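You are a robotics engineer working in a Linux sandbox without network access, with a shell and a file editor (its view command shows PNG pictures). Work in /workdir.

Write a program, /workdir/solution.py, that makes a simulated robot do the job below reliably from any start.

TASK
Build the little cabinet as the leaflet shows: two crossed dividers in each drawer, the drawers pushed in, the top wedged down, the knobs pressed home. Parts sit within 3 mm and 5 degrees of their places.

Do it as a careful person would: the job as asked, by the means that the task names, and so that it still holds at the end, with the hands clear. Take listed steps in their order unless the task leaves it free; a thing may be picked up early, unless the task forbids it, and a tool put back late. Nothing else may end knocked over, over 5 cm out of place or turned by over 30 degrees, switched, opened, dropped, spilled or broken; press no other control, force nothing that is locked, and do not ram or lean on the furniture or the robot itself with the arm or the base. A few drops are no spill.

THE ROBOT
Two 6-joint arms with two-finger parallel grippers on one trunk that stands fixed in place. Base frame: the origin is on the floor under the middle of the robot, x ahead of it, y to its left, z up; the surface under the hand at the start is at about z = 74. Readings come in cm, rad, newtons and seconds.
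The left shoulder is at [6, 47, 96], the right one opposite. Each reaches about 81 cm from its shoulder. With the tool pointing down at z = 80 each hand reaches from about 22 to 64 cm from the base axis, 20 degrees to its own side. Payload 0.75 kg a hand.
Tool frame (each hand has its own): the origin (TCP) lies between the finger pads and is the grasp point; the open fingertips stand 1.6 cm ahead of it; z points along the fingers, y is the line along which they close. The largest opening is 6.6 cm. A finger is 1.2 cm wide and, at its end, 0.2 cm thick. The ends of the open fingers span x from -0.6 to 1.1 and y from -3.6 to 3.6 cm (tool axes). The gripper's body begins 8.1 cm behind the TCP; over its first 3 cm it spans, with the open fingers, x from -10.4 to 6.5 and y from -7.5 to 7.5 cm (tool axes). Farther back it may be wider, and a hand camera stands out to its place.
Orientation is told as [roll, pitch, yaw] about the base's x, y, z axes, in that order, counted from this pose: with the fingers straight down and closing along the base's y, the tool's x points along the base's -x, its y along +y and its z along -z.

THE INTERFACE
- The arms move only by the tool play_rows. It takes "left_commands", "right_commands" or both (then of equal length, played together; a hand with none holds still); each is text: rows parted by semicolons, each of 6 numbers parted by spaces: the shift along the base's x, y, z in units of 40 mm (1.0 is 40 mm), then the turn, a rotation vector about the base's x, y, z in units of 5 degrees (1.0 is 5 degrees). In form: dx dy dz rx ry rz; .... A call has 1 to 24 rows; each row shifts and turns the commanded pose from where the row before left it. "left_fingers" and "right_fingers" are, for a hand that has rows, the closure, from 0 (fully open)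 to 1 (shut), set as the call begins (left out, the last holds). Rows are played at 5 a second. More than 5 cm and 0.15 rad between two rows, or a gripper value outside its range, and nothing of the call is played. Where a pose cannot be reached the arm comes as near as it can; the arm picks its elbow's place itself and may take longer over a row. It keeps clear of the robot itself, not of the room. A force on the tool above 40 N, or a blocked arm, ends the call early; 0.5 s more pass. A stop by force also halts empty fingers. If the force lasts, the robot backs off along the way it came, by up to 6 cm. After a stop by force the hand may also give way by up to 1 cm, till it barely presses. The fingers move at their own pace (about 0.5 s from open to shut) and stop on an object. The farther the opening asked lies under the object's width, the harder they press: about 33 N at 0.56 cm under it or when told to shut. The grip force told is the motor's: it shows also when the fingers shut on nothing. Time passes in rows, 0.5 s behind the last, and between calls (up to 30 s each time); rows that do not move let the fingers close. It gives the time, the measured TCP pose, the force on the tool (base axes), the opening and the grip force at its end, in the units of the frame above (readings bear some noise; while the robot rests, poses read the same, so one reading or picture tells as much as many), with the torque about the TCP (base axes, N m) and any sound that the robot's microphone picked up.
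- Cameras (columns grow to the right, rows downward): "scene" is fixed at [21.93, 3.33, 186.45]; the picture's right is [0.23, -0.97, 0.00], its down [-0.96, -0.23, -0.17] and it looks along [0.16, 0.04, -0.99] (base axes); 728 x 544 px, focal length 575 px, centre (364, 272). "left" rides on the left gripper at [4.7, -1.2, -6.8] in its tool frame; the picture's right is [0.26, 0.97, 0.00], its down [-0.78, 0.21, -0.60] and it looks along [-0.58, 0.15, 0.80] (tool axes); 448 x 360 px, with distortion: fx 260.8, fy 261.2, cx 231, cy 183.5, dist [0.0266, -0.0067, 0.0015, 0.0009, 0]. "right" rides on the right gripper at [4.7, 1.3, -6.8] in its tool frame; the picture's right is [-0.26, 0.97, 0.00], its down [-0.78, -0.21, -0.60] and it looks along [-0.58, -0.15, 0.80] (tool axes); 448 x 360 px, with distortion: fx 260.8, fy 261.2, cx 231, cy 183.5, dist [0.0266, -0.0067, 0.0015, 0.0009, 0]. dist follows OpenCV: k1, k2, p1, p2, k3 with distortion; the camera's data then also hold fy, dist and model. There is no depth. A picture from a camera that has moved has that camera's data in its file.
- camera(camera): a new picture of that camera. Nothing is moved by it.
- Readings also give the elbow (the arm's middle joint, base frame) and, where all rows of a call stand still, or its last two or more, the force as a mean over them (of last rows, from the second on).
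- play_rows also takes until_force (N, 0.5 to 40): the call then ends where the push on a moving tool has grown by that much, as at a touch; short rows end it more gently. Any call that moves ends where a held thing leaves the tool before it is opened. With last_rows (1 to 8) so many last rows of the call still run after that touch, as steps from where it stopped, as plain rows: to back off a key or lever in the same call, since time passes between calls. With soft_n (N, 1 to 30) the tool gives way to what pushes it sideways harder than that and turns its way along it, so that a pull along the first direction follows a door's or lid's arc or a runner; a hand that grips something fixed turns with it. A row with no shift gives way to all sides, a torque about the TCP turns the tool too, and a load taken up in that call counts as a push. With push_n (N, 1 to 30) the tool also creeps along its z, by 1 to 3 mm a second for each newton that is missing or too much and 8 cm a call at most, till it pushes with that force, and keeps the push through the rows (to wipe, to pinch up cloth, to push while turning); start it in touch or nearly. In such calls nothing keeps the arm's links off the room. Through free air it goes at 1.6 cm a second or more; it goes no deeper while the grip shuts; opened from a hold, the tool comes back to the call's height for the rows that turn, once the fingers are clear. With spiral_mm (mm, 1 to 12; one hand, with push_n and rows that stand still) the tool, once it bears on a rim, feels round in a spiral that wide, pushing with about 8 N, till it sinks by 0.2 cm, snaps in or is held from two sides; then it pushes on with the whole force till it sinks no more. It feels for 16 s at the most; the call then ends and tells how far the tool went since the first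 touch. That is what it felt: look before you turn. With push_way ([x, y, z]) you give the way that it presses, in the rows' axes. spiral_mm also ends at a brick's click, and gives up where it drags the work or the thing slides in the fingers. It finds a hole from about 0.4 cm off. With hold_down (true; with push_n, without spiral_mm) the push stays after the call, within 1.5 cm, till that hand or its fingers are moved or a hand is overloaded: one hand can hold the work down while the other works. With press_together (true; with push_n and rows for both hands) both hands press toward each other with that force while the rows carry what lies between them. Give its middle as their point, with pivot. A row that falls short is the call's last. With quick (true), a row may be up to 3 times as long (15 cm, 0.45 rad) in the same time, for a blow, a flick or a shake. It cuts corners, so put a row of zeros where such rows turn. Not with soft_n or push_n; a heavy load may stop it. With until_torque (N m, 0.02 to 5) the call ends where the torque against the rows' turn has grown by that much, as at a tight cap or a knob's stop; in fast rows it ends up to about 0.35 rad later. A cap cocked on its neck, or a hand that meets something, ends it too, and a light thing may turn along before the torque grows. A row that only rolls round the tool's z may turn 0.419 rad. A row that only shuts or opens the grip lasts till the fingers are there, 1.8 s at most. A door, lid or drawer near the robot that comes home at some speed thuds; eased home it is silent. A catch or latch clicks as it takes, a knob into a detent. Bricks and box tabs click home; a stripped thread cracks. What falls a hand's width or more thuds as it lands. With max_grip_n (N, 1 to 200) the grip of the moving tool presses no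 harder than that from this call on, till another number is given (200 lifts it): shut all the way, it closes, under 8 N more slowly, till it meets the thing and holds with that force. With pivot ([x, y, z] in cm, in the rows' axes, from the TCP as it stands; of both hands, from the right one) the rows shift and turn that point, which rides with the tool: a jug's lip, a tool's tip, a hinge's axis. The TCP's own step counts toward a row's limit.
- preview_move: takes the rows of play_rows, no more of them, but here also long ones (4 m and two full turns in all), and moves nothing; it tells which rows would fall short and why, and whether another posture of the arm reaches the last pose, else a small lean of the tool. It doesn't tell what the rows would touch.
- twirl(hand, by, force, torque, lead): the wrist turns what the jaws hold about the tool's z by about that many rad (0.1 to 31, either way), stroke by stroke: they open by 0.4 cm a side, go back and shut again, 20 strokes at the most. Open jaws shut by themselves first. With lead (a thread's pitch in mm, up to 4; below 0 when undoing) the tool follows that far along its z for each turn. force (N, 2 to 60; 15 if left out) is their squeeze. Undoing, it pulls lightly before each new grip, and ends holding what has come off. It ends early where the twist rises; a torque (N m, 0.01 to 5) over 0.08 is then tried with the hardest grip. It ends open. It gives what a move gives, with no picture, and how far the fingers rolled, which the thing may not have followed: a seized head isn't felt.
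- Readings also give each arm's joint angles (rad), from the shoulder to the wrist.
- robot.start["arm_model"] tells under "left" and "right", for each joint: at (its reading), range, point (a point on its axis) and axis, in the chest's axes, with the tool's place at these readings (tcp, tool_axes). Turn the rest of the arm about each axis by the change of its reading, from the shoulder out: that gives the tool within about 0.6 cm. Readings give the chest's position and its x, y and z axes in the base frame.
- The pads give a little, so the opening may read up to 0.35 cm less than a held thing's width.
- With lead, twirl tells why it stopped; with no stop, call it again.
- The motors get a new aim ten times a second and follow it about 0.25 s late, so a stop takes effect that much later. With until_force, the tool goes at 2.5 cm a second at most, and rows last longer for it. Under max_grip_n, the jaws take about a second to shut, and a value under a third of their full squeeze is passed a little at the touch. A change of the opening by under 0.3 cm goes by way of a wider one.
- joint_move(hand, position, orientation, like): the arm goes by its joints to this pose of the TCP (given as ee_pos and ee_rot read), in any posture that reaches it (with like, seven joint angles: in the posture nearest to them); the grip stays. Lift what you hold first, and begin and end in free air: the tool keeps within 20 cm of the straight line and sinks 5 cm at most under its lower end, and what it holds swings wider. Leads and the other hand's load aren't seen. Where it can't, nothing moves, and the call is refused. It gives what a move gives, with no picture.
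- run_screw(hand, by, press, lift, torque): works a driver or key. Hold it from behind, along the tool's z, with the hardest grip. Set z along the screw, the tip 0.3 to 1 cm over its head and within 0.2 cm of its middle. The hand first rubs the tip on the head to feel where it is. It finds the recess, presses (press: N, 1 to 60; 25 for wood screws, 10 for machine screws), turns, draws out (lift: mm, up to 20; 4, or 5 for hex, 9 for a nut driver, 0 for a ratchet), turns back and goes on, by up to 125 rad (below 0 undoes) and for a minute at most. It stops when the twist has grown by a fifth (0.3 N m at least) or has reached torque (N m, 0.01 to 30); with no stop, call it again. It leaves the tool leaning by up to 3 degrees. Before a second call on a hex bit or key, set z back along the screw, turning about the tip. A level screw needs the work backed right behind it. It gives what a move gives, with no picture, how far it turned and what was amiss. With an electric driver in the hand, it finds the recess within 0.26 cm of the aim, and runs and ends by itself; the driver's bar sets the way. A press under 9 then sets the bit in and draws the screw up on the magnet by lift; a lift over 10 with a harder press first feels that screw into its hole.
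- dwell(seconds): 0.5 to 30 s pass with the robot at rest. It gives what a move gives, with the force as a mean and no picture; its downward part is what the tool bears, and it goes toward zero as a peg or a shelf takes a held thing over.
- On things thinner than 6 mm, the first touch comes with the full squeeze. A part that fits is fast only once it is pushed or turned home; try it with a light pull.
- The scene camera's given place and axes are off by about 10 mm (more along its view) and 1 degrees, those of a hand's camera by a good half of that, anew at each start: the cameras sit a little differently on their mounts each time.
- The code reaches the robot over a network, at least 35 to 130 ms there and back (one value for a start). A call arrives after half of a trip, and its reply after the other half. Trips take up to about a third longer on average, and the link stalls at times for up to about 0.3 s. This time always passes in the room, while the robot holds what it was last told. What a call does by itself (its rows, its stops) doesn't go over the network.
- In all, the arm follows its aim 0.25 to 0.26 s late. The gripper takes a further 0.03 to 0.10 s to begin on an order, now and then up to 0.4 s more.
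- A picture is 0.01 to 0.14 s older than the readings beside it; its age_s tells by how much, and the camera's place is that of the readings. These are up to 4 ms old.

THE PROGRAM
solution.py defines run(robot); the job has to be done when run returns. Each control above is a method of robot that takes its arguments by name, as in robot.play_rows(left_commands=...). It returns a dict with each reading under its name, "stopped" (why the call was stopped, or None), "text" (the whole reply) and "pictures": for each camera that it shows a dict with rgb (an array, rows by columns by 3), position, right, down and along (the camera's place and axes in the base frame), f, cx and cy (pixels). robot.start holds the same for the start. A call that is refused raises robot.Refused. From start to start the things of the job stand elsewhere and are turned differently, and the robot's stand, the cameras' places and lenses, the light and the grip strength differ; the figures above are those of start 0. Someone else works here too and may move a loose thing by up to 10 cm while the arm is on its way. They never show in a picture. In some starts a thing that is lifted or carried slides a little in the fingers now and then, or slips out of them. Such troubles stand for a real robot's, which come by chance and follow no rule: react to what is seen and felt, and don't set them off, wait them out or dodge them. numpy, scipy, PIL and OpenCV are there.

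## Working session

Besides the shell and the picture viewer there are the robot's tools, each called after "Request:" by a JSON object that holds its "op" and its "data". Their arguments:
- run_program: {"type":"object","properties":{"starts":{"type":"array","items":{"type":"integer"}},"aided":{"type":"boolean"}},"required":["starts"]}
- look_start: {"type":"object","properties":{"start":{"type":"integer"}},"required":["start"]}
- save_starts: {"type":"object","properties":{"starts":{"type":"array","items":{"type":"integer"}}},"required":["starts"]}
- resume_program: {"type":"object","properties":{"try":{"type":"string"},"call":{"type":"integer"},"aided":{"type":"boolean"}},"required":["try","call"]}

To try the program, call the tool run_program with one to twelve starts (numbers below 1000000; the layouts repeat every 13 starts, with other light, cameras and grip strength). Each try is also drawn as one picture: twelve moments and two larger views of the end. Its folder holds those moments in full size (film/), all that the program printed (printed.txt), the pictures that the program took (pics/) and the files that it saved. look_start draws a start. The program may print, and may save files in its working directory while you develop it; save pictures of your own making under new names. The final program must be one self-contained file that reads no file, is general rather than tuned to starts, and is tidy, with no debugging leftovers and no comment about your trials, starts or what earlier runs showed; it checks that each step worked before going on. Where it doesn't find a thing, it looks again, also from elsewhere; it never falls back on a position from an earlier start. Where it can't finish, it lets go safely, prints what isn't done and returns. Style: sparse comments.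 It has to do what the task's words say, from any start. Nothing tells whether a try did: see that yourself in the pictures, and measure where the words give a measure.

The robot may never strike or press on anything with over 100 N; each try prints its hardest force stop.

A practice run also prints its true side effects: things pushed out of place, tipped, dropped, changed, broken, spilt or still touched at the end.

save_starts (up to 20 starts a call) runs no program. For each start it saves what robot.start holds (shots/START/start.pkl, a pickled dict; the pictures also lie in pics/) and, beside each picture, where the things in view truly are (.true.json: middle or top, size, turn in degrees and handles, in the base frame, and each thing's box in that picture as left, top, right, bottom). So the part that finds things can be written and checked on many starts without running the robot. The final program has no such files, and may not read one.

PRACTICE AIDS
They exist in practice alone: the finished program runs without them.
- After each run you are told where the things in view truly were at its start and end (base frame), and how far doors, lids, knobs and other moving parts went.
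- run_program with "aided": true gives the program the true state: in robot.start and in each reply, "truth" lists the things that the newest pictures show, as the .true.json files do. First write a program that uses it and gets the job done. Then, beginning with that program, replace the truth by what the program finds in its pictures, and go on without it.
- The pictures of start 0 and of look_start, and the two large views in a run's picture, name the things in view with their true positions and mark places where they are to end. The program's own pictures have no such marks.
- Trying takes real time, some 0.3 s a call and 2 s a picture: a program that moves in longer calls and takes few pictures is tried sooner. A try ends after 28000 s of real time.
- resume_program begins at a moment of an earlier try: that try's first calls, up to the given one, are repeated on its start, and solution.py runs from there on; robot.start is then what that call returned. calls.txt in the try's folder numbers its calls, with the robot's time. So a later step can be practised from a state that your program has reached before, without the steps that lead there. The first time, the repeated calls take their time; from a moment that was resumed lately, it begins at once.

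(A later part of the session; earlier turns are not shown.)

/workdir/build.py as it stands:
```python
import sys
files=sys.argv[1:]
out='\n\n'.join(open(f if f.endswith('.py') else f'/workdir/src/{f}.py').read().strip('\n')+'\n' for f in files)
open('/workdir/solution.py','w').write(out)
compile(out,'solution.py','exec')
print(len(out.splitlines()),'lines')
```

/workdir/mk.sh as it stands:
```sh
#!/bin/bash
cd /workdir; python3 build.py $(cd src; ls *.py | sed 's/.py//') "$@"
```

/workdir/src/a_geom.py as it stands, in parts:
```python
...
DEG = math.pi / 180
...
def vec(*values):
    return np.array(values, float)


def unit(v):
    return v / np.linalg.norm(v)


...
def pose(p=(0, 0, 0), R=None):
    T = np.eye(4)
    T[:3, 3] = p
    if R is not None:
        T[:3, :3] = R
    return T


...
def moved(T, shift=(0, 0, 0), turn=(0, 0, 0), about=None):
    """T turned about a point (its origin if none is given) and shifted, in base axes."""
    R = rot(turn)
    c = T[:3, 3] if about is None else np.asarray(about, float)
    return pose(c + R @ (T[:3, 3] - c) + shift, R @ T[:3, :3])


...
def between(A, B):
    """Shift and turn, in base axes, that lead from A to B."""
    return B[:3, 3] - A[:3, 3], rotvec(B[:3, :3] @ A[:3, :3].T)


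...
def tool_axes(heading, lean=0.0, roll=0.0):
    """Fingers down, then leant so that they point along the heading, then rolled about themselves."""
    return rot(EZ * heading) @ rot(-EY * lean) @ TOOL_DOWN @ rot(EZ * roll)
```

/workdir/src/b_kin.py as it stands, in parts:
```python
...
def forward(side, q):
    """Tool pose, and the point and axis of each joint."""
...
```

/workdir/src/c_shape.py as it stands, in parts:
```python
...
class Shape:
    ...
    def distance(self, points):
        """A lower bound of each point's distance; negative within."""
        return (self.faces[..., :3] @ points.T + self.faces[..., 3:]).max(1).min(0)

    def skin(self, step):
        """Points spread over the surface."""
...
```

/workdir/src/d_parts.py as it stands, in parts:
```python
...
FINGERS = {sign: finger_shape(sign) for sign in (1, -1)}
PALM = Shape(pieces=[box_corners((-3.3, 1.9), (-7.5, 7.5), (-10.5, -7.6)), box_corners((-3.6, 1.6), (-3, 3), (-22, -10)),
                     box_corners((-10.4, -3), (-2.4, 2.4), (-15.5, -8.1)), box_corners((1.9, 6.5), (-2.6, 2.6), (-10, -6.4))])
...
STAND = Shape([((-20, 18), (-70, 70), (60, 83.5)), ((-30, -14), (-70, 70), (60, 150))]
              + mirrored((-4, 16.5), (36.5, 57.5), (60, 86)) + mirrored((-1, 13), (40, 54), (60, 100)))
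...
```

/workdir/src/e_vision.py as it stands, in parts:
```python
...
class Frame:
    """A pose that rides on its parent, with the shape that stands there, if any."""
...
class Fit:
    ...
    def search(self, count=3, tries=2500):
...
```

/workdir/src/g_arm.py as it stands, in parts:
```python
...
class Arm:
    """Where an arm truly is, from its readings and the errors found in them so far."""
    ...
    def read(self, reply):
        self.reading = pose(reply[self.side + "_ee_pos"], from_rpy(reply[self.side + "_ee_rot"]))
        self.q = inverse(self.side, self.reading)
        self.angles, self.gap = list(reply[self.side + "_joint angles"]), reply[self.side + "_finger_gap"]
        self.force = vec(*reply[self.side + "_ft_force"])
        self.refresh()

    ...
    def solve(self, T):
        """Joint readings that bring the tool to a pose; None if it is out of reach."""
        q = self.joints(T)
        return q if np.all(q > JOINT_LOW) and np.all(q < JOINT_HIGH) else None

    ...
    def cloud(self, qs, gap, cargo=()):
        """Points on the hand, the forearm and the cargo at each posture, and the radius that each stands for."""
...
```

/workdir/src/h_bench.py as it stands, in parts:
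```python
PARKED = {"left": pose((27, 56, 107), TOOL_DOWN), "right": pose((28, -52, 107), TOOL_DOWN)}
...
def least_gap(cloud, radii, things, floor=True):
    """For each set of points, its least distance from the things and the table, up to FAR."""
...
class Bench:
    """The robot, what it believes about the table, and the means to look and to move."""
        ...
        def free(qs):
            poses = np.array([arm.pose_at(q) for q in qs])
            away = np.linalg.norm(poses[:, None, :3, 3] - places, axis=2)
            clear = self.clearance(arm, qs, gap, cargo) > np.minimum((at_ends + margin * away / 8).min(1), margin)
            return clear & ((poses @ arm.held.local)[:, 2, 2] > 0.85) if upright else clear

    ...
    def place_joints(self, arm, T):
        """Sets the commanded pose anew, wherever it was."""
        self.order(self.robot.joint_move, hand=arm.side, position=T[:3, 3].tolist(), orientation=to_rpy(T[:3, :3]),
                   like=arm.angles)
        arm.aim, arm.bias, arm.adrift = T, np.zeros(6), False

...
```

Request:
{"op": "run_program", "data": {"starts": [40]}}

```text
start 40: the program ran to its end; ended at 19 s after 12 calls; force stops 0; side effects: none; picture: runs/047_start40/film.png
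truly, at the start (base frame, cm): cabinet foot middle [41.8, 2.0, 75.1], turned -177.0 degrees; cabinet side middle [56.3, -12.9, 83.7], turned -90.0 degrees; cabinet side middle [56.3, -19.1, 83.7], turned -90.0 degrees; cabinet back middle [56.3, -24.7, 81.0], turned 0.0 degrees; cabinet top middle [38.8, -18.2, 76.0], turned -98.0 degrees; tusk wedge middle [31.4, -32.4, 74.6], turned 164.0 degrees; tusk wedge middle [51.1, -43.8, 74.6], turned 157.0 degrees; drawer box middle [38.2, 20.7, 75.8], turned -93.0 degrees; long divider middle [35.6, 39.0, 76.1], turned -90.0 degrees; short divider middle [40.0, 39.0, 76.1], turned -90.0 degrees; drawer box middle [50.8, 20.2, 75.8], turned -83.0 degrees; long divider middle [44.6, 39.0, 76.1], turned -90.0 degrees; short divider middle [49.0, 39.0, 76.1], turned -90.0 degrees; drawer box middle [63.2, 22.5, 75.8], turned -90.0 degrees; long divider middle [53.6, 39.0, 76.1], turned -90.0 degrees; short divider middle [58.0, 39.0, 76.1], turned -90.0 degrees
truly, at the end (base frame, cm): cabinet foot middle [41.8, 2.0, 75.1], turned -177.0 degrees; cabinet side middle [56.3, -12.9, 83.7], turned -90.0 degrees; cabinet side middle [56.3, -19.1, 83.7], turned -90.0 degrees; cabinet back middle [56.3, -24.7, 81.0], turned 0.0 degrees; cabinet top middle [38.8, -18.2, 76.0], turned -98.0 degrees; tusk wedge middle [31.4, -32.4, 74.6], turned 164.0 degrees; tusk wedge middle [51.1, -43.8, 74.6], turned 157.0 degrees; drawer box middle [38.2, 20.7, 75.8], turned -93.0 degrees; long divider middle [35.6, 39.0, 76.1], turned -90.0 degrees; short divider middle [40.0, 39.0, 76.1], turned -90.0 degrees; drawer box middle [50.8, 20.2, 75.8], turned -83.0 degrees; long divider middle [44.6, 39.0, 76.1], turned -90.0 degrees;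 short divider middle [49.0, 39.0, 76.1], turned -90.0 degrees; drawer box middle [63.2, 22.5, 75.8], turned -90.0 degrees; long divider middle [53.6, 39.0, 76.1], turned -90.0 degrees; short divider middle [58.0, 39.0, 76.1], turned -90.0 degrees
start q [-1.29  0.55  2.08  1.68  0.9  -2.55] off [-0.3   0.13 -0.74] [ 0.53  0.58 -0.4 ] t 4.7
anchored q [-1.37  0.7   1.87  1.59  0.93 -2.5 ] off [-0.09 -0.11 -0.49] [ 0.6   0.07 -0.11] t 5.7
wrist [14.09  7.25 90.58]
PREVIEW 0 -0.1 0 every row is in reach
PREVIEW 0 0 -0.1 left hand would fall short: row 3, 4, 5, 6, 7, 8, 9, 10, 11, 12, 13, 14, 15, 16, 17, 18, 19, 20 (row 3: the arm would meet the robot's body; short by 0.4 cm and 0.0 rad; no clear posture reaches the last pose from here; it does with the tool turned by [-0.105, 0.384, -0.332] rad about the base axes)
PREVIEW -0.1 0 0 left hand would fall short: row 8, 9, 10, 11, 12, 13, 14, 15, 16, 17, 18, 19, 20 (row 8: the arm would meet the robot's body; short by 0.4 cm and 0.0 rad; no clear posture reaches the last pose from here; it does with the tool turned by [0.105, 0.506, -0.017] rad about the base axes)
in q [-1.38  0.73  1.81  1.56  0.94 -2.47] off [-0.27 -0.2  -0.53] [ 0.75 -0.04 -0.55] t 7.3
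   TEXT ["left hand out of reach, approached as far as the arm can: row 4 (row 4: the arm would meet the robot's body; short by 0.3 cm and 0.0 rad)"]
in q [-1.39  0.74  1.79  1.55  0.95 -2.46] off [-0.63 -1.2  -0.97] [ 0.75  0.12 -0.7 ] t 8.6
out q [-1.35  0.54  1.97  1.57  0.93 -2.43] off [-0.11 -0.74 -0.05] [-0.02  0.4  -0.03] t 12.0
R q [-0.3   1.01  0.61  0.01  0.42 -0.01] off [ 0.05 -0.37 -0.95] [-0.14  0.15 -0.36] t 14.4
   TEXT ['right hand out of reach, approached as far as the arm can: row 7 (row 7: joint 2 at its end (1 is at the shoulder); short by 0.9 cm and 0.0 rad)']
R 1.35 q [-0.3   1.23  0.45 -0.    0.36  0.  ] off [ 0.28 -0.27 -3.62] [ 0.5   0.78 -0.21] t 16.4
R 1.0 q [-0.3   0.96  0.59  0.01  0.44 -0.01] off [ 0.31 -0.11 -1.85] [-0.    0.14 -0.17] t 18.5
```

```bash
cd /workdir; cat > x6.py <<'E'
def run(robot):
    import re, pickle
    b = Bench(robot); L, R = b.arms
    b.place_joints(R, PARKED['right']); q0 = vec(-1.0, .2, 1.9, 0.5, 1.1, 0)
    b.place_joints(L, forward('left', q0)[0])
    rng = np.random.default_rng(1); out = []
    while len(out) < 260:
        T = pose((rng.uniform(22, 36), rng.uniform(-6, 34), rng.uniform(82, 92)), tool_axes(rng.uniform(-1.3, 1.0), rng.uniform(0.2, 1.15), rng.uniform(0, 6.28)))
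        way = unit(vec(-rng.uniform(0, 1), 0, -rng.uniform(0.2, 1)))
        poses = [moved(T, 0.35 * k * way) for k in range(20)]
        qs = [L.solve(P) for P in poses]
        if any(q is None for q in qs) or np.abs(qs[0] - q0).max() > 2.7: continue
        c = least_gap(*L.cloud(qs, L.gap), b.fixtures, False)
        if c[0] < 2.9 or c[-1] > 1.5: continue
        at, rows = L.aim, []
        for P in [forward('left', q0 + (qs[0] - q0) * s)[0] for s in (0.25, 0.5, 0.75)] + poses:
            s, t = between(at, P); at = P
            rows.append(' '.join('%.5f' % v for v in (*(s / 4), *(t / DEG / 5))))
        try: text = robot.preview_move(left_commands=';'.join(rows))['text']
        except robot.Refused as e: text = 'refused ' + str(e)
        out.append((qs, text))
    pickle.dump(out, open('bound.pkl', 'wb'))
E
./mk.sh x6.py
```

```text
3002 lines
```

Request:
{"op": "run_program", "data": {"starts": [40]}}

```text
start 40: the program ran to its end; ended at 25 s after 262 calls; force stops 0; side effects: none; picture: runs/048_start40/film.png
truly, at the start (base frame, cm): cabinet foot middle [41.8, 2.0, 75.1], turned -177.0 degrees; cabinet side middle [56.3, -12.9, 83.7], turned -90.0 degrees; cabinet side middle [56.3, -19.1, 83.7], turned -90.0 degrees; cabinet back middle [56.3, -24.7, 81.0], turned 0.0 degrees; cabinet top middle [38.8, -18.2, 76.0], turned -98.0 degrees; tusk wedge middle [31.4, -32.4, 74.6], turned 164.0 degrees; tusk wedge middle [51.1, -43.8, 74.6], turned 157.0 degrees; drawer box middle [38.2, 20.7, 75.8], turned -93.0 degrees; long divider middle [35.6, 39.0, 76.1], turned -90.0 degrees; short divider middle [40.0, 39.0, 76.1], turned -90.0 degrees; drawer box middle [50.8, 20.2, 75.8], turned -83.0 degrees; long divider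 middle [44.6, 39.0, 76.1], turned -90.0 degrees; short divider middle [49.0, 39.0, 76.1], turned -90.0 degrees; drawer box middle [63.2, 22.5, 75.8], turned -90.0 degrees; long divider middle [53.6, 39.0, 76.1], turned -90.0 degrees; short divider middle [58.0, 39.0, 76.1], turned -90.0 degrees
truly, at the end (base frame, cm): cabinet foot middle [41.8, 2.0, 75.1], turned -177.0 degrees; cabinet side middle [56.3, -12.9, 83.7], turned -90.0 degrees; cabinet side middle [56.3, -19.1, 83.7], turned -90.0 degrees; cabinet back middle [56.3, -24.7, 81.0], turned 0.0 degrees; cabinet top middle [38.8, -18.2, 76.0], turned -98.0 degrees; tusk wedge middle [31.4, -32.4, 74.6], turned 164.0 degrees; tusk wedge middle [51.1, -43.8, 74.6], turned 157.0 degrees; drawer box middle [38.2, 20.7, 75.8], turned -93.0 degrees; long divider middle [35.6, 39.0, 76.1], turned -90.0 degrees; short divider middle [40.0, 39.0, 76.1], turned -90.0 degrees; drawer box middle [50.8, 20.2, 75.8], turned -83.0 degrees; long divider middle [44.6, 39.0, 76.1], turned -90.0 degrees; short divider middle [49.0, 39.0, 76.1], turned -90.0 degrees; drawer box middle [63.2, 22.5, 75.8], turned -90.0 degrees; long divider middle [53.6, 39.0, 76.1], turned -90.0 degrees; short divider middle [58.0, 39.0, 76.1], turned -90.0 degrees
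```

```bash
cd /workdir; cat > t84.py <<'E'
exec(open('dev.py').read())
import re,collections
out=pickle.load(open('runs/048_start40/bound.pkl','rb'))
L=Arm('left'); fx=[Frame(np.eye(4),None,STAND)]
kinds=collections.Counter(); B=[];free=[]
for qs,t in out:
    m=re.search(r'\(row (\d+): (.*?); short by (\S+) cm',t)
    kinds[m[2] if m else t[:30]]+=1
    if not m: free.append(qs[-1]); continue
    r=int(m[1])-4
    if r<1 or 'body' not in m[2]: continue
    q=qs[r]+(qs[r-1]-qs[r])*min(1,float(m[3])/0.35); B.append(q)
print(kinds)
cl,rad=L.cloud(B,6.6)
n=len(FINGERS[1].skin(.7))*2
P=PALM.skin(1.8)
for q,c in sorted(zip(map(tuple,B),cl),key=lambda e:(STAND.distance(e[1])-rad).min()):
    d=STAND.distance(c)-rad; k=d.argmin(); T,pts,_=forward('left',np.array(q))
    print('%.1f'%d[k],'fin' if k<n else 'arm' if k>=n+len(P) else 'palm%s'%np.round(P[k-n]), np.round(c[k],1),'wrist',np.round(pts[3],1),'q3 %.1f'%q[3])
print('free',np.sort(np.round(least_gap(*L.cloud(free,6.6),fx,False),1)))
pickle.dump((B,free,[qs[max(0,int(m[1])-6)] for qs,t in out for m in [re.search(r'\(row (\d+): ',t)] if m and int(m[1])>5]),open('bound2.pkl','wb'))
E
OMP_NUM_THREADS=1 python3 t84.py > o0.txt; head -1 o0.txt; wc -l o0.txt; sed -n '2,$p' o0.txt | awk 'NR%5==1'; tail -12 o0.txt
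```

```text
Counter({'every row is in reach': 179, "the arm would meet the robot's body": 81})
87 o0.txt
-1.9 palm[-10.   2.  -8.] [13.8 -4.  82. ] wrist [16.8 -2.9 97.7] q3 0.4
-1.4 palm[-10.  -2.  -8.] [ 9.8 20.3 82.5] wrist [ 8.3 23.2 98.2] q3 1.9
-1.1 palm[ 6. -3. -6.] [15.6 -3.5 82.8] wrist [13.  -2.1 97.8] q3 0.6
-0.8 palm[ 6. -1. -8.] [16.8  6.2 83.1] wrist [ 9.7  3.2 94.8] q3 1.0
-0.5 palm[-10.   2.  -9.] [17.9 12.  82.9] wrist [18.8 14.6 97.9] q3 1.6
-0.4 palm[ 2. -8. -8.] [17.5  0.7 83.5] wrist [17.9  2.7 97.9] q3 0.7
-0.3 palm[-3.  8. -8.] [14.  11.  83.6] wrist [ 7.8  8.  96.7] q3 1.2
-0.2 fin [17.8 22.  83.3] wrist [  9.9  23.5 101.9] q3 1.0
-0.1 palm[  2.   8. -10.] [17.1 20.5 83.8] wrist [13.8 22.9 95.3] q3 2.3
-0.1 fin [17.9  6.1 83.4] wrist [ 14.8   7.7 104.2] q3 0.4
-0.0 fin [18.  13.2 83.5] wrist [ 18.8  20.1 101.9] q3 -0.2
0.0 fin [17.6 25.3 83.5] wrist [ 12.9  28.3 101.1] q3 1.1
0.1 fin [17.9  5.2 83.6] wrist [ 14.1   1.4 101.7] q3 0.4
0.1 fin [17.3 19.9 83.6] wrist [ 7.8 24.6 98.7] q3 1.6
0.2 palm[-10.   1. -11.] [18.4 14.1 84.1] wrist [19.4 14.2 97.9] q3 1.6
0.3 fin [17.4 12.6 83.8] wrist [ 6.4  1.7 99.1] q3 0.6
0.7 palm[  2.   3. -14.] [19.1  5.6 84.2] wrist [15.9  2.5 89.4] q3 1.2
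  1.2  1.2  1.2  1.3  1.3  1.3  1.3  1.3  1.4  1.4  1.4  1.4  1.4  1.4  1.4  1.5  1.5  1.5  1.5  1.5  1.5  1.5  1.5]
0.3 palm[-10.  -2.  -8.] [10.5 16.7 84.2] wrist [10.8 22.6 99.1] q3 1.4
0.3 fin [17.4 12.6 83.8] wrist [ 6.4  1.7 99.1] q3 0.6
0.3 fin [18.  14.5 83.8] wrist [ 14.3  14.3 102.4] q3 0.6
0.3 fin [18.3 19.2 83.7] wrist [ 17.3  17.4 100.8] q3 0.6
0.4 fin [18.4  1.7 83.7] wrist [16.9  5.1 99.8] q3 0.5
0.4 fin [18.2 -1.2 83.9] wrist [ 19.9   2.4 100.7] q3 0.1
0.7 palm[  2.   3. -14.] [19.1  5.6 84.2] wrist [15.9  2.5 89.4] q3 1.2
free [-1.9 -1.8 -1.7 -1.7 -1.6 -1.6 -1.3 -1.1 -1.1 -1.1 -1.1 -1.  -1.  -1.  -0.9 -0.8 -0.8 -0.8 -0.7 -0.7 -0.6 -0.6 -0.6 -0.6 -0.6 -0.6 -0.6 -0.5 -0.5 -0.5 -0.5 -0.5 -0.5 -0.5 -0.5 -0.5 -0.5 -0.4 -0.4
 -0.3 -0.3 -0.3 -0.3 -0.2 -0.2 -0.1 -0.1 -0.1 -0.1 -0.1 -0.1 -0.1 -0.1 -0.1 -0.   0.  -0.  -0.   0.  -0.   0.1  0.1  0.1  0.1  0.1  0.2  0.2  0.2  0.2  0.2  0.2  0.2  0.2  0.2  0.2  0.2  0.2  0.3
  0.3  0.3  0.3  0.3  0.3  0.4  0.4  0.4  0.4  0.4  0.4  0.4  0.5  0.5  0.5  0.5  0.5  0.5  0.5  0.5  0.5  0.6  0.6  0.6  0.6  0.6  0.6  0.6  0.6  0.6  0.6  0.6  0.6  0.7  0.7  0.7  0.7  0.7  0.8
  0.8  0.8  0.8  0.8  0.9  0.9  0.9  0.9  0.9  0.9  0.9  0.9  0.9  0.9  0.9  1.   1.   1.   1.   1.   1.   1.   1.   1.   1.   1.   1.   1.1  1.1  1.1  1.1  1.1  1.1  1.2  1.2  1.2  1.2  1.2  1.2
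  1.2  1.2  1.2  1.3  1.3  1.3  1.3  1.3  1.4  1.4  1.4  1.4  1.4  1.4  1.4  1.5  1.5  1.5  1.5  1.5  1.5  1.5  1.5]
```

```bash
cd /workdir; python3 - <<'E'
s=open('x6.py').read()
s=s.replace("rng.uniform(22, 36), rng.uniform(-6, 34), rng.uniform(82, 92)), tool_axes(rng.uniform(-1.3, 1.0), rng.uniform(0.2, 1.15)","rng.uniform(28, 42), rng.uniform(-4, 20), rng.uniform(80, 88)), tool_axes(rng.uniform(-0.7, 0.5), rng.uniform(0.85, 1.15)").replace("< 260","< 200")
s=s.replace("if c[0] < 2.9 or c[-1] > 1.5: continue","w = forward('left', qs[-1])[1][3]\n        if c[0] < 2.9 or c[-1] > 1.0 or w[2] > 90 or L.cloud(qs[-1:], L.gap)[0][0, :, 2].min() < 74: continue")
open('x6.py','w').write(s)
E
./mk.sh x6.py; sed -i 's/048_start40/049_start40/' t84.py
```

```text
3003 lines
```

Request:
{"op": "run_program", "data": {"starts": [40]}}

```text
start 40: the program ran to its end; ended at 43 s after 202 calls; force stops 0; side effects: none; picture: runs/049_start40/film.png
truly, at the start (base frame, cm): cabinet foot middle [41.8, 2.0, 75.1], turned -177.0 degrees; cabinet side middle [56.3, -12.9, 83.7], turned -90.0 degrees; cabinet side middle [56.3, -19.1, 83.7], turned -90.0 degrees; cabinet back middle [56.3, -24.7, 81.0], turned 0.0 degrees; cabinet top middle [38.8, -18.2, 76.0], turned -98.0 degrees; tusk wedge middle [31.4, -32.4, 74.6], turned 164.0 degrees; tusk wedge middle [51.1, -43.8, 74.6], turned 157.0 degrees; drawer box middle [38.2, 20.7, 75.8], turned -93.0 degrees; long divider middle [35.6, 39.0, 76.1], turned -90.0 degrees; short divider middle [40.0, 39.0, 76.1], turned -90.0 degrees; drawer box middle [50.8, 20.2, 75.8], turned -83.0 degrees; long divider middle [44.6, 39.0, 76.1], turned -90.0 degrees; short divider middle [49.0, 39.0,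 76.1], turned -90.0 degrees; drawer box middle [63.2, 22.5, 75.8], turned -90.0 degrees; long divider middle [53.6, 39.0, 76.1], turned -90.0 degrees; short divider middle [58.0, 39.0, 76.1], turned -90.0 degrees
truly, at the end (base frame, cm): cabinet foot middle [41.8, 2.0, 75.1], turned -177.0 degrees; cabinet side middle [56.3, -12.9, 83.7], turned -90.0 degrees; cabinet side middle [56.3, -19.1, 83.7], turned -90.0 degrees; cabinet back middle [56.3, -24.7, 81.0], turned 0.0 degrees; cabinet top middle [38.8, -18.2, 76.0], turned -98.0 degrees; tusk wedge middle [31.4, -32.4, 74.6], turned 164.0 degrees; tusk wedge middle [51.1, -43.8, 74.6], turned 157.0 degrees; drawer box middle [38.2, 20.7, 75.8], turned -93.0 degrees; long divider middle [35.6, 39.0, 76.1], turned -90.0 degrees; short divider middle [40.0, 39.0, 76.1], turned -90.0 degrees; drawer box middle [50.8, 20.2, 75.8], turned -83.0 degrees; long divider middle [44.6, 39.0, 76.1], turned -90.0 degrees; short divider middle [49.0, 39.0, 76.1], turned -90.0 degrees; drawer box middle [63.2, 22.5, 75.8], turned -90.0 degrees; long divider middle [53.6, 39.0, 76.1], turned -90.0 degrees; short divider middle [58.0, 39.0, 76.1], turned -90.0 degrees
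```

```bash
cd /workdir; OMP_NUM_THREADS=1 python3 t84.py > o0.txt; head -1 o0.txt; wc -l o0.txt; grep -v "^ \|free" o0.txt | awk 'NR%5==1' | tail -n +2; grep -v "^ \|free" o0.txt | tail -6; grep -A1 free o0.txt
```

```text
Counter({'every row is in reach': 135, "the arm would meet the robot's body": 65})
70 o0.txt
-1.0 palm[ -3.   8. -10.] [17.4 15.3 79.6] wrist [15.3 21.8 90.1] q3 2.5
-0.4 palm[  2.  -8. -10.] [18.   3.4 78.7] wrist [13.5  2.7 90.1] q3 1.3
-0.1 palm[  2.  -8. -10.] [18.3  1.  80.9] wrist [14.8  8.7 89.7] q3 1.8
0.0 palm[  6.  -3. -10.] [18.4 -1.5 78.9] wrist [13.5 -2.2 90. ] q3 1.2
0.1 palm[  2.   3. -14.] [17.8  9.9 84. ] wrist [14.7 13.  89.4] q3 2.0
0.2 palm[  1.   3. -14.] [18.6  8.1 84. ] wrist [15.3  6.8 89.3] q3 1.3
0.4 palm[  2.   3. -14.] [17.8 -4.6 84.3] wrist [14.2 -6.9 89.7] q3 1.1
0.5 palm[  1.  -3. -14.] [18.9 12.  84.2] wrist [15.8 12.7 89.9] q3 1.3
0.6 palm[  6.   3. -10.] [19.   0.3 79.2] wrist [13.3 -1.2 89.9] q3 1.3
0.8 palm[  2.  -2. -15.] [19.1  9.  84.7] wrist [15.4  9.2 89.2] q3 1.3
1.0 palm[  2.  -2. -15.] [19.4 13.4 84.4] wrist [16.4 14.1 89.3] q3 1.4
1.1 palm[  2.   3. -14.] [19.2 14.  85. ] wrist [14.7 11.4 89.6] q3 1.6
1.6 palm[  2.   2. -14.] [20.   5.6 84.7] wrist [15.4  3.9 89.3] q3 1.5
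1.1 palm[  2.   3. -14.] [19.2 14.  85. ] wrist [14.7 11.4 89.6] q3 1.6
1.2 palm[  6.  -3. -10.] [19.6 10.5 78.6] wrist [15.2 11.6 89.9] q3 1.5
1.2 palm[  2.   3. -14.] [18.8  3.3 85.1] wrist [15.  -0.3 89.7] q3 1.2
1.3 palm[  2.   2. -14.] [19.2 12.7 85.2] wrist [16.2  8.7 89.6] q3 1.2
1.4 palm[  2.  -2. -15.] [18.6 14.4 85.3] wrist [15.5 17.1 89.4] q3 1.7
1.6 palm[  2.   2. -14.] [20.   5.6 84.7] wrist [15.4  3.9 89.3] q3 1.5
free [-1.8 -1.5 -1.5 -1.4 -1.2 -1.2 -1.2 -1.2 -1.2 -1.1 -1.1 -1.  -1.  -0.8 -0.8 -0.7 -0.7 -0.6 -0.6 -0.6 -0.6 -0.5 -0.5 -0.5 -0.5 -0.5 -0.5 -0.4 -0.4 -0.3 -0.3 -0.3 -0.3 -0.3 -0.3 -0.2 -0.2 -0.2 -0.2
 -0.2 -0.1 -0.1 -0.1  0.   0.   0.  -0.  -0.  -0.  -0.   0.   0.   0.1  0.1  0.1  0.1  0.1  0.1  0.1  0.2  0.2  0.2  0.2  0.2  0.2  0.2  0.2  0.2  0.2  0.2  0.3  0.3  0.3  0.3  0.3  0.3  0.3  0.3
```

```bash
cd /workdir; cat mk.sh; wc -l src/*.py; cat src/h_bench.py
```

```text
#!/bin/bash
cd /workdir; python3 build.py $(cd src; ls *.py | sed 's/.py//') "$@"
   124 src/a_geom.py
    45 src/b_kin.py
   143 src/c_shape.py
    98 src/d_parts.py
   302 src/e_vision.py
   307 src/f_find.py
   173 src/g_arm.py
   297 src/h_bench.py
   276 src/i_survey.py
   333 src/j_plan.py
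   496 src/k_hands.py
   107 src/l_press.py
   223 src/m_job.py
    28 src/n_run.py
  2952 total
PARKED = {"left": pose((27, 56, 107), TOOL_DOWN), "right": pose((28, -52, 107), TOOL_DOWN)}
FAR = 3.0


class Trouble(Exception):
    """A step did not work; the job looks again and tries anew."""


def least_gap(cloud, radii, things, floor=True):
    """For each set of points, its least distance from the things and the table, up to FAR."""
    gaps = np.minimum((cloud[..., 2] - radii).min(1) - TABLE, FAR) if floor else np.full(len(cloud), FAR)
    low, high = (cloud - radii[:, None]).min(1) - FAR, (cloud + radii[:, None]).max(1) + FAR
    for thing in things:
        T, shape = thing.T, thing.shape
        middle, half = apply(T, shape.middle), np.abs(T[:3, :3]) @ (shape.high - shape.middle)
        sets = np.nonzero(np.all((low < middle + half) & (high > middle - half), 1))[0]
        if len(sets):
            local = apply(inv(T), cloud[sets])
            beyond = np.abs(local - shape.middle) - (shape.high - shape.middle)
            apart = np.maximum(np.maximum(beyond[..., 0], beyond[..., 1]), beyond[..., 2])
            near = apart - radii < gaps[sets, None]
            if near.any():
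                apart[near] = np.maximum(apart[near], shape.distance(local[near]))
            gaps[sets] = np.minimum(gaps[sets], (apart - radii).min(1))
    return gaps


def shortest_path(ends, batches, cost, passable):
    """Nodes that lead from one end to the other, with more batches of them taken as needed; None if none do."""
    nodes, known = list(ends), {}
    for batch in batches:
        nodes += batch
        costs = np.array([[cost(a, b) for b in nodes] for a in nodes])
        for _ in range(100):
            for (i, j), free in known.items():
                if not free:
                    costs[i, j] = costs[j, i] = 0
            before = dijkstra(costs, indices=1, return_predecessors=True)[1]
            if before[0] < 0:
                break
            path = [0]
            while path[-1] != 1:
                path.append(before[path[-1]])
            for i, j in zip(path, path[1:]):
                if (i, j) not in known:
                    known[i, j] = passable(nodes[i], nodes[j])
                if not known[i, j]:
                    break
            else:
                return [nodes[i] for i in path]
    return None


def rows_between(a, b):
    """About how many rows a straight run of the joints takes."""
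    d = b - a
    return max(math.hypot(55 * d[0], 45 * d[1] + 25 * d[2], 22 * d[2], 12 * d[3], 15 * d[4]) / 4.5,
               math.hypot(abs(d[0]) * 0.5 + abs(d[5]) + 0.7 * abs(d[3]), d[1] + d[2] + d[4]) / 0.15)


def eased(count):
    share = np.arange(1, count + 1) / count
    return 0.2 * share + 0.8 * share ** 2 * (3 - 2 * share)


def lying(T, shift, turn, rise=0.0, tilt=0.0):
    """Covariance, in a thing's own axes, of shifts and turns on the table."""
    return spread_about(pose(R=T[:3, :3].T), (shift, shift, rise), (tilt, tilt, turn))


class Bench:
    """The robot, what it believes about the table, and the means to look and to move."""

    def __init__(self, robot):
        self.robot = robot
        self.left, self.right = self.arms = [Arm("left"), Arm("right")]
        self.belief = Belief(self.arms)
        self.things, self.spots, self.fixtures, self.table = [], [], [Frame(np.eye(4), None, STAND)], None
        self.scene_camera = Frame(given_pose(robot.start["pictures"]["scene"]))
        self.rng, self.snaps, self.fast, self.lost = np.random.default_rng(0), 0, set(), {}
        self.take(robot.start)

    def take(self, reply):
        for arm in self.arms:
            arm.read(reply)
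        self.snaps += "snap" in reply["text"]
        return reply

    def other(self, arm):
        return self.right if arm is self.left else self.left

    def add(self, thing, covariance):
        self.things.append(thing)
        self.belief.reset(thing, covariance)

    # Looking

    def view(self, arm=None):
        name = "scene" if arm is None else arm.side
        picture = self.robot.camera(camera=name)["pictures"][name]
        if arm is None:
            return View(picture, self.scene_camera, self.left.body + self.right.body)
        arm.read_picture(picture)
        self.belief.loosen(arm, ARM_DRIFT)
        return View(picture, arm.camera, arm.fingers + self.other(arm).body)

    def fit(self, views, skip=(), near=False):
        """The best match of all things in view, not yet believed."""
        shown = [thing for thing in self.things if not any(thing.rides_on(frame) for frame in skip)]
        counts = sum(np.bincount(Outline(view, shown, self.things, step=8).owner, minlength=len(shown))
                     for view in views)
        shown = [thing for thing, count in zip(shown, counts) if count > 3]
        free = self.belief.movers([view.frame for view in views] + shown)
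        fit = Fit(views, shown, self.things, free, self.belief.prior(free)[1])
        doubt = 0 if near else fit.doubt()
        if not shown:
            return fit
        if doubt > 6:
            return fit.search(6, 8000)
        return fit.search(2, 1500) if doubt > 1.8 else fit.refine((4, 3, 2))

    def learn(self, views, near=False):
        """Updates the belief from the views; tells how well each thing in them matched."""
        for thing in self.things:
            if thing.parent is None:
                self.belief.loosen(thing, lying(thing.T, 0.006, 0.0006))
        fit = self.fit(views, near=near)
        matches = fit.matches()
        poor = [thing for thing, share in matches.items() if share < (0.4 if thing.parent else 0.52)]
        if poor:
            fit.restore()
            fit = self.fit(views, poor, near)
        if fit.overall() > 0.5:
            self.belief.absorb(fit)
            return matches
        fit.restore()
        return dict.fromkeys(matches, 0.0)

    def look(self, *arms):
        self.views = [self.view(arm) for arm in arms]
        return self.learn(self.views)

    # Keeping clear

    def cargo(self, arm):
        back = inv(arm.tool.T)
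        return [(thing.shape, back @ thing.T) for thing in self.things if thing.rides_on(arm.tool)]

    def obstacles(self, skip=()):
        return [thing for thing in self.things + self.spots + self.fixtures
                if not any(thing.rides_on(frame) for frame in skip)]

    def clearance(self, arm, qs, gap=None, cargo=(), skip=(), alone=False):
        """The least distance of the arm from everything else, at each posture."""
        cloud, radii = arm.cloud(qs, arm.gap if gap is None else gap, cargo)
        gaps = least_gap(cloud, radii, self.obstacles([arm.tool, *skip]))
        return gaps if alone else np.minimum(gaps, least_gap(cloud, radii + 1.5, self.other(arm).body, False))

    def route(self, arm, goal, gap, margin=1.8, effort=7):
        """Postures that lead to the goal by straight runs of the joints; None if there is no way."""
        cargo, ends = self.cargo(arm), np.array([arm.q, goal])
        at_ends = np.minimum(self.clearance(arm, ends, gap, cargo) - 0.15, margin / 3)
        if at_ends[1] < -0.4:
            return None
        places = np.array([arm.pose_at(q)[:3, 3] for q in ends])
        upright = arm.held is not None and arm.held.shape is DRAWER

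        def free(qs):
            poses = np.array([arm.pose_at(q) for q in qs])
            away = np.linalg.norm(poses[:, None, :3, 3] - places, axis=2)
            clear = self.clearance(arm, qs, gap, cargo) > np.minimum((at_ends + margin * away / 8).min(1), margin)
            return clear & ((poses @ arm.held.local)[:, 2, 2] > 0.85) if upright else clear

        def passable(a, b):
            qs = np.linspace(a, b, 3 + int(rows_between(a, b) * 2.5))
            return all(free(qs[k::3]).all() for k in (1, 2, 0))

        def kept(qs):
            qs = [q for q in qs if q is not None and np.all(q > JOINT_LOW) and np.all(q < JOINT_HIGH)]
            return list(itertools.compress(qs, free(qs))) if qs else []

        def batches():
            yield []
            poses = [arm.pose_at(q) for q in ends]
            yield kept([arm.solve(moved(T, way)) for T in poses for way in (
                4 * EZ, 10 * EZ, 18 * EZ, vec(-3, 0, 4), vec(-4, 0, 16), -6 * T[:3, 2], -13 * T[:3, 2])]
                + [q - vec(0, lift, 0, 0, -lift * (q[4] < 1.6), 0) for q in ends for lift in (0.15, 0.35)])
            yield kept(arm.trail[-16:])
            for count in (10, 20, 30, 40):
                mixed = ends[0] + (ends[1] - ends[0]) * self.rng.uniform(size=(2 * count, 6))
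                yield kept([arm.solve(moved(T, way)) for T in poses for way in self.rng.normal(5 * EZ, 4, (count // 2, 3))]
                           + list(self.rng.normal(mixed - vec(0, 0.35, 0, 0, 0, 0), vec(0.35, 0.3, 0.3, 0.2, 0.3, 0.2))))
        return shortest_path(ends, itertools.islice(batches(), effort), lambda a, b: rows_between(a, b) + 2, passable)

    # Moving

    def order(self, control, **arguments):
        """Makes a move; after one that fails, the commanded poses are only known to be about where the arms are."""
        try:
            fault = self.take(control(**arguments))["stopped"]
        except self.robot.Refused as refusal:
            fault = str(refusal)
        if fault:
            for arm in self.arms:
                arm.aim, arm.bias, arm.adrift = forward(arm.side, arm.q)[0], np.zeros(6), True
            raise Trouble(f"a move failed: {fault}")

    def place_joints(self, arm, T):
        """Sets the commanded pose anew, wherever it was."""
        self.order(self.robot.joint_move, hand=arm.side, position=T[:3, 3].tolist(), orientation=to_rpy(T[:3, :3]),
                   like=arm.angles)
        arm.aim, arm.bias, arm.adrift = T, np.zeros(6), False

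    def anchor(self):
        """In free air, makes the commanded poses known again."""
        for arm in self.arms:
            if arm.adrift:
                self.place_joints(arm, forward(arm.side, arm.command(arm.q, 0))[0])

    def rows(self, arm, aims):
        rows = []
        for q in aims:
            T = forward(arm.side, q)[0]
            shift, turn = between(arm.aim, T)
            count = 1 + int(max(norm(shift) / 4.9, norm(turn) / 0.148))
            rows += [" ".join(f"{v / count:.6f}" for v in (*(shift / 4), *(turn / DEG / 5)))] * count
            arm.aim = T
        return rows

    def play(self, aims, gap=None):
        """Sends each of the arms through its commanded postures."""
        rows = {arm.side: self.rows(arm, qs) for arm, qs in aims.items()}
        count = max(map(len, rows.values()))
        fingers = {} if gap is None else {side + "_fingers": float(np.clip(1 - gap / OPEN, 0, 1)) for side in rows}
        for first in range(0, count, 24):
            commands = {side + "_commands": ";".join((own + ["0 0 0 0 0 0"] * (count - len(own)))[first:first + 24])
                        for side, own in rows.items()}
            self.order(self.robot.play_rows, **commands, **fingers)

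    def follow(self, arm, qs, gap=None, force=(0, 0, 0)):
        """Runs through the postures, one a row, making up for sag and friction."""
        at, aims = arm.q, []
        for q in qs:
            sense = np.clip((q - at) / 0.002, -1, 1)
            at = np.where(np.abs(sense) == 1, q, at)
            aims.append(arm.command(q, sense, force))
        self.play({arm: aims}, gap)

    def travel(self, arm, goal, gap=None, make_room=True):
        """Goes to a posture by a free way; the other arm makes room if it must."""
        if goal is None:
            raise Trouble(f"the {arm.side} arm cannot reach")
        path = self.route(arm, goal, gap, effort=2)
        if path is None and make_room:
            self.park(self.other(arm))
        path = path or self.route(arm, goal, gap, effort=5) or self.route(arm, goal, gap, 1.0)
        if path is None:
            raise Trouble(f"the {arm.side} arm finds no free way")
        self.run_along(arm, path, gap)

    def run_along(self, arm, path, gap=None):
        arm.trail += path[:-1]
        self.follow(arm, [a + (b - a) * share for a, b in zip(path, path[1:])
                          for share in eased(2 + int(1.3 * rows_between(a, b)))], gap)

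    def park(self, arm, station=None):
        """Takes the arm out of the way, if it finds a way there."""
        goal = arm.joints(PARKED[arm.side] if station is None else station)
        path = rows_between(arm.q, goal) > 1 and (self.route(arm, goal, None) or self.route(arm, goal, None, 1.0))
        if path:
            self.run_along(arm, path)

    def line(self, arm, start, end, step):
        shift, turn = between(start, end)
        count = 1 + int(max(norm(shift), 15 * norm(turn)) / step)
        qs = [arm.joints(blend(start, end, (k + 1) / count)) for k in range(count)]
        if np.any(np.array(qs) < JOINT_LOW - 0.15) or np.any(np.array(qs) > JOINT_HIGH + 0.08):
            raise Trouble(f"the {arm.side} arm cannot reach")
        return qs

    def slide(self, arm, T, step=1.2, gap=None, force=(0, 0, 0)):
        """Moves the tool straight to a pose; the fingers go first."""
        self.follow(arm, [arm.q] * (0 if gap is None else 2) + self.line(arm, arm.tool.T, T, step), gap, force)

    def settle(self, arm, T, tolerance=0.1, point=FINGER_TIP, tries=3):
        """Corrects the tool in free air till a point on it is where it should be."""
        goal = arm.joints(T)
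        for _ in range(tries):
            if norm(apply(T, point) - apply(arm.tool.T, point)) < tolerance:
                break
            moving = np.abs(goal - arm.q) > 0.002
            self.follow(arm, [goal])
            arm.bias += 0.3 * np.clip(goal - arm.q, -0.01, 0.01) * moving

    def rest(self, arm, gap=None, rows=2):
        """Stays where the arm is, without pressing, while the fingers move."""
        self.follow(arm, [arm.q] * rows, gap)
```

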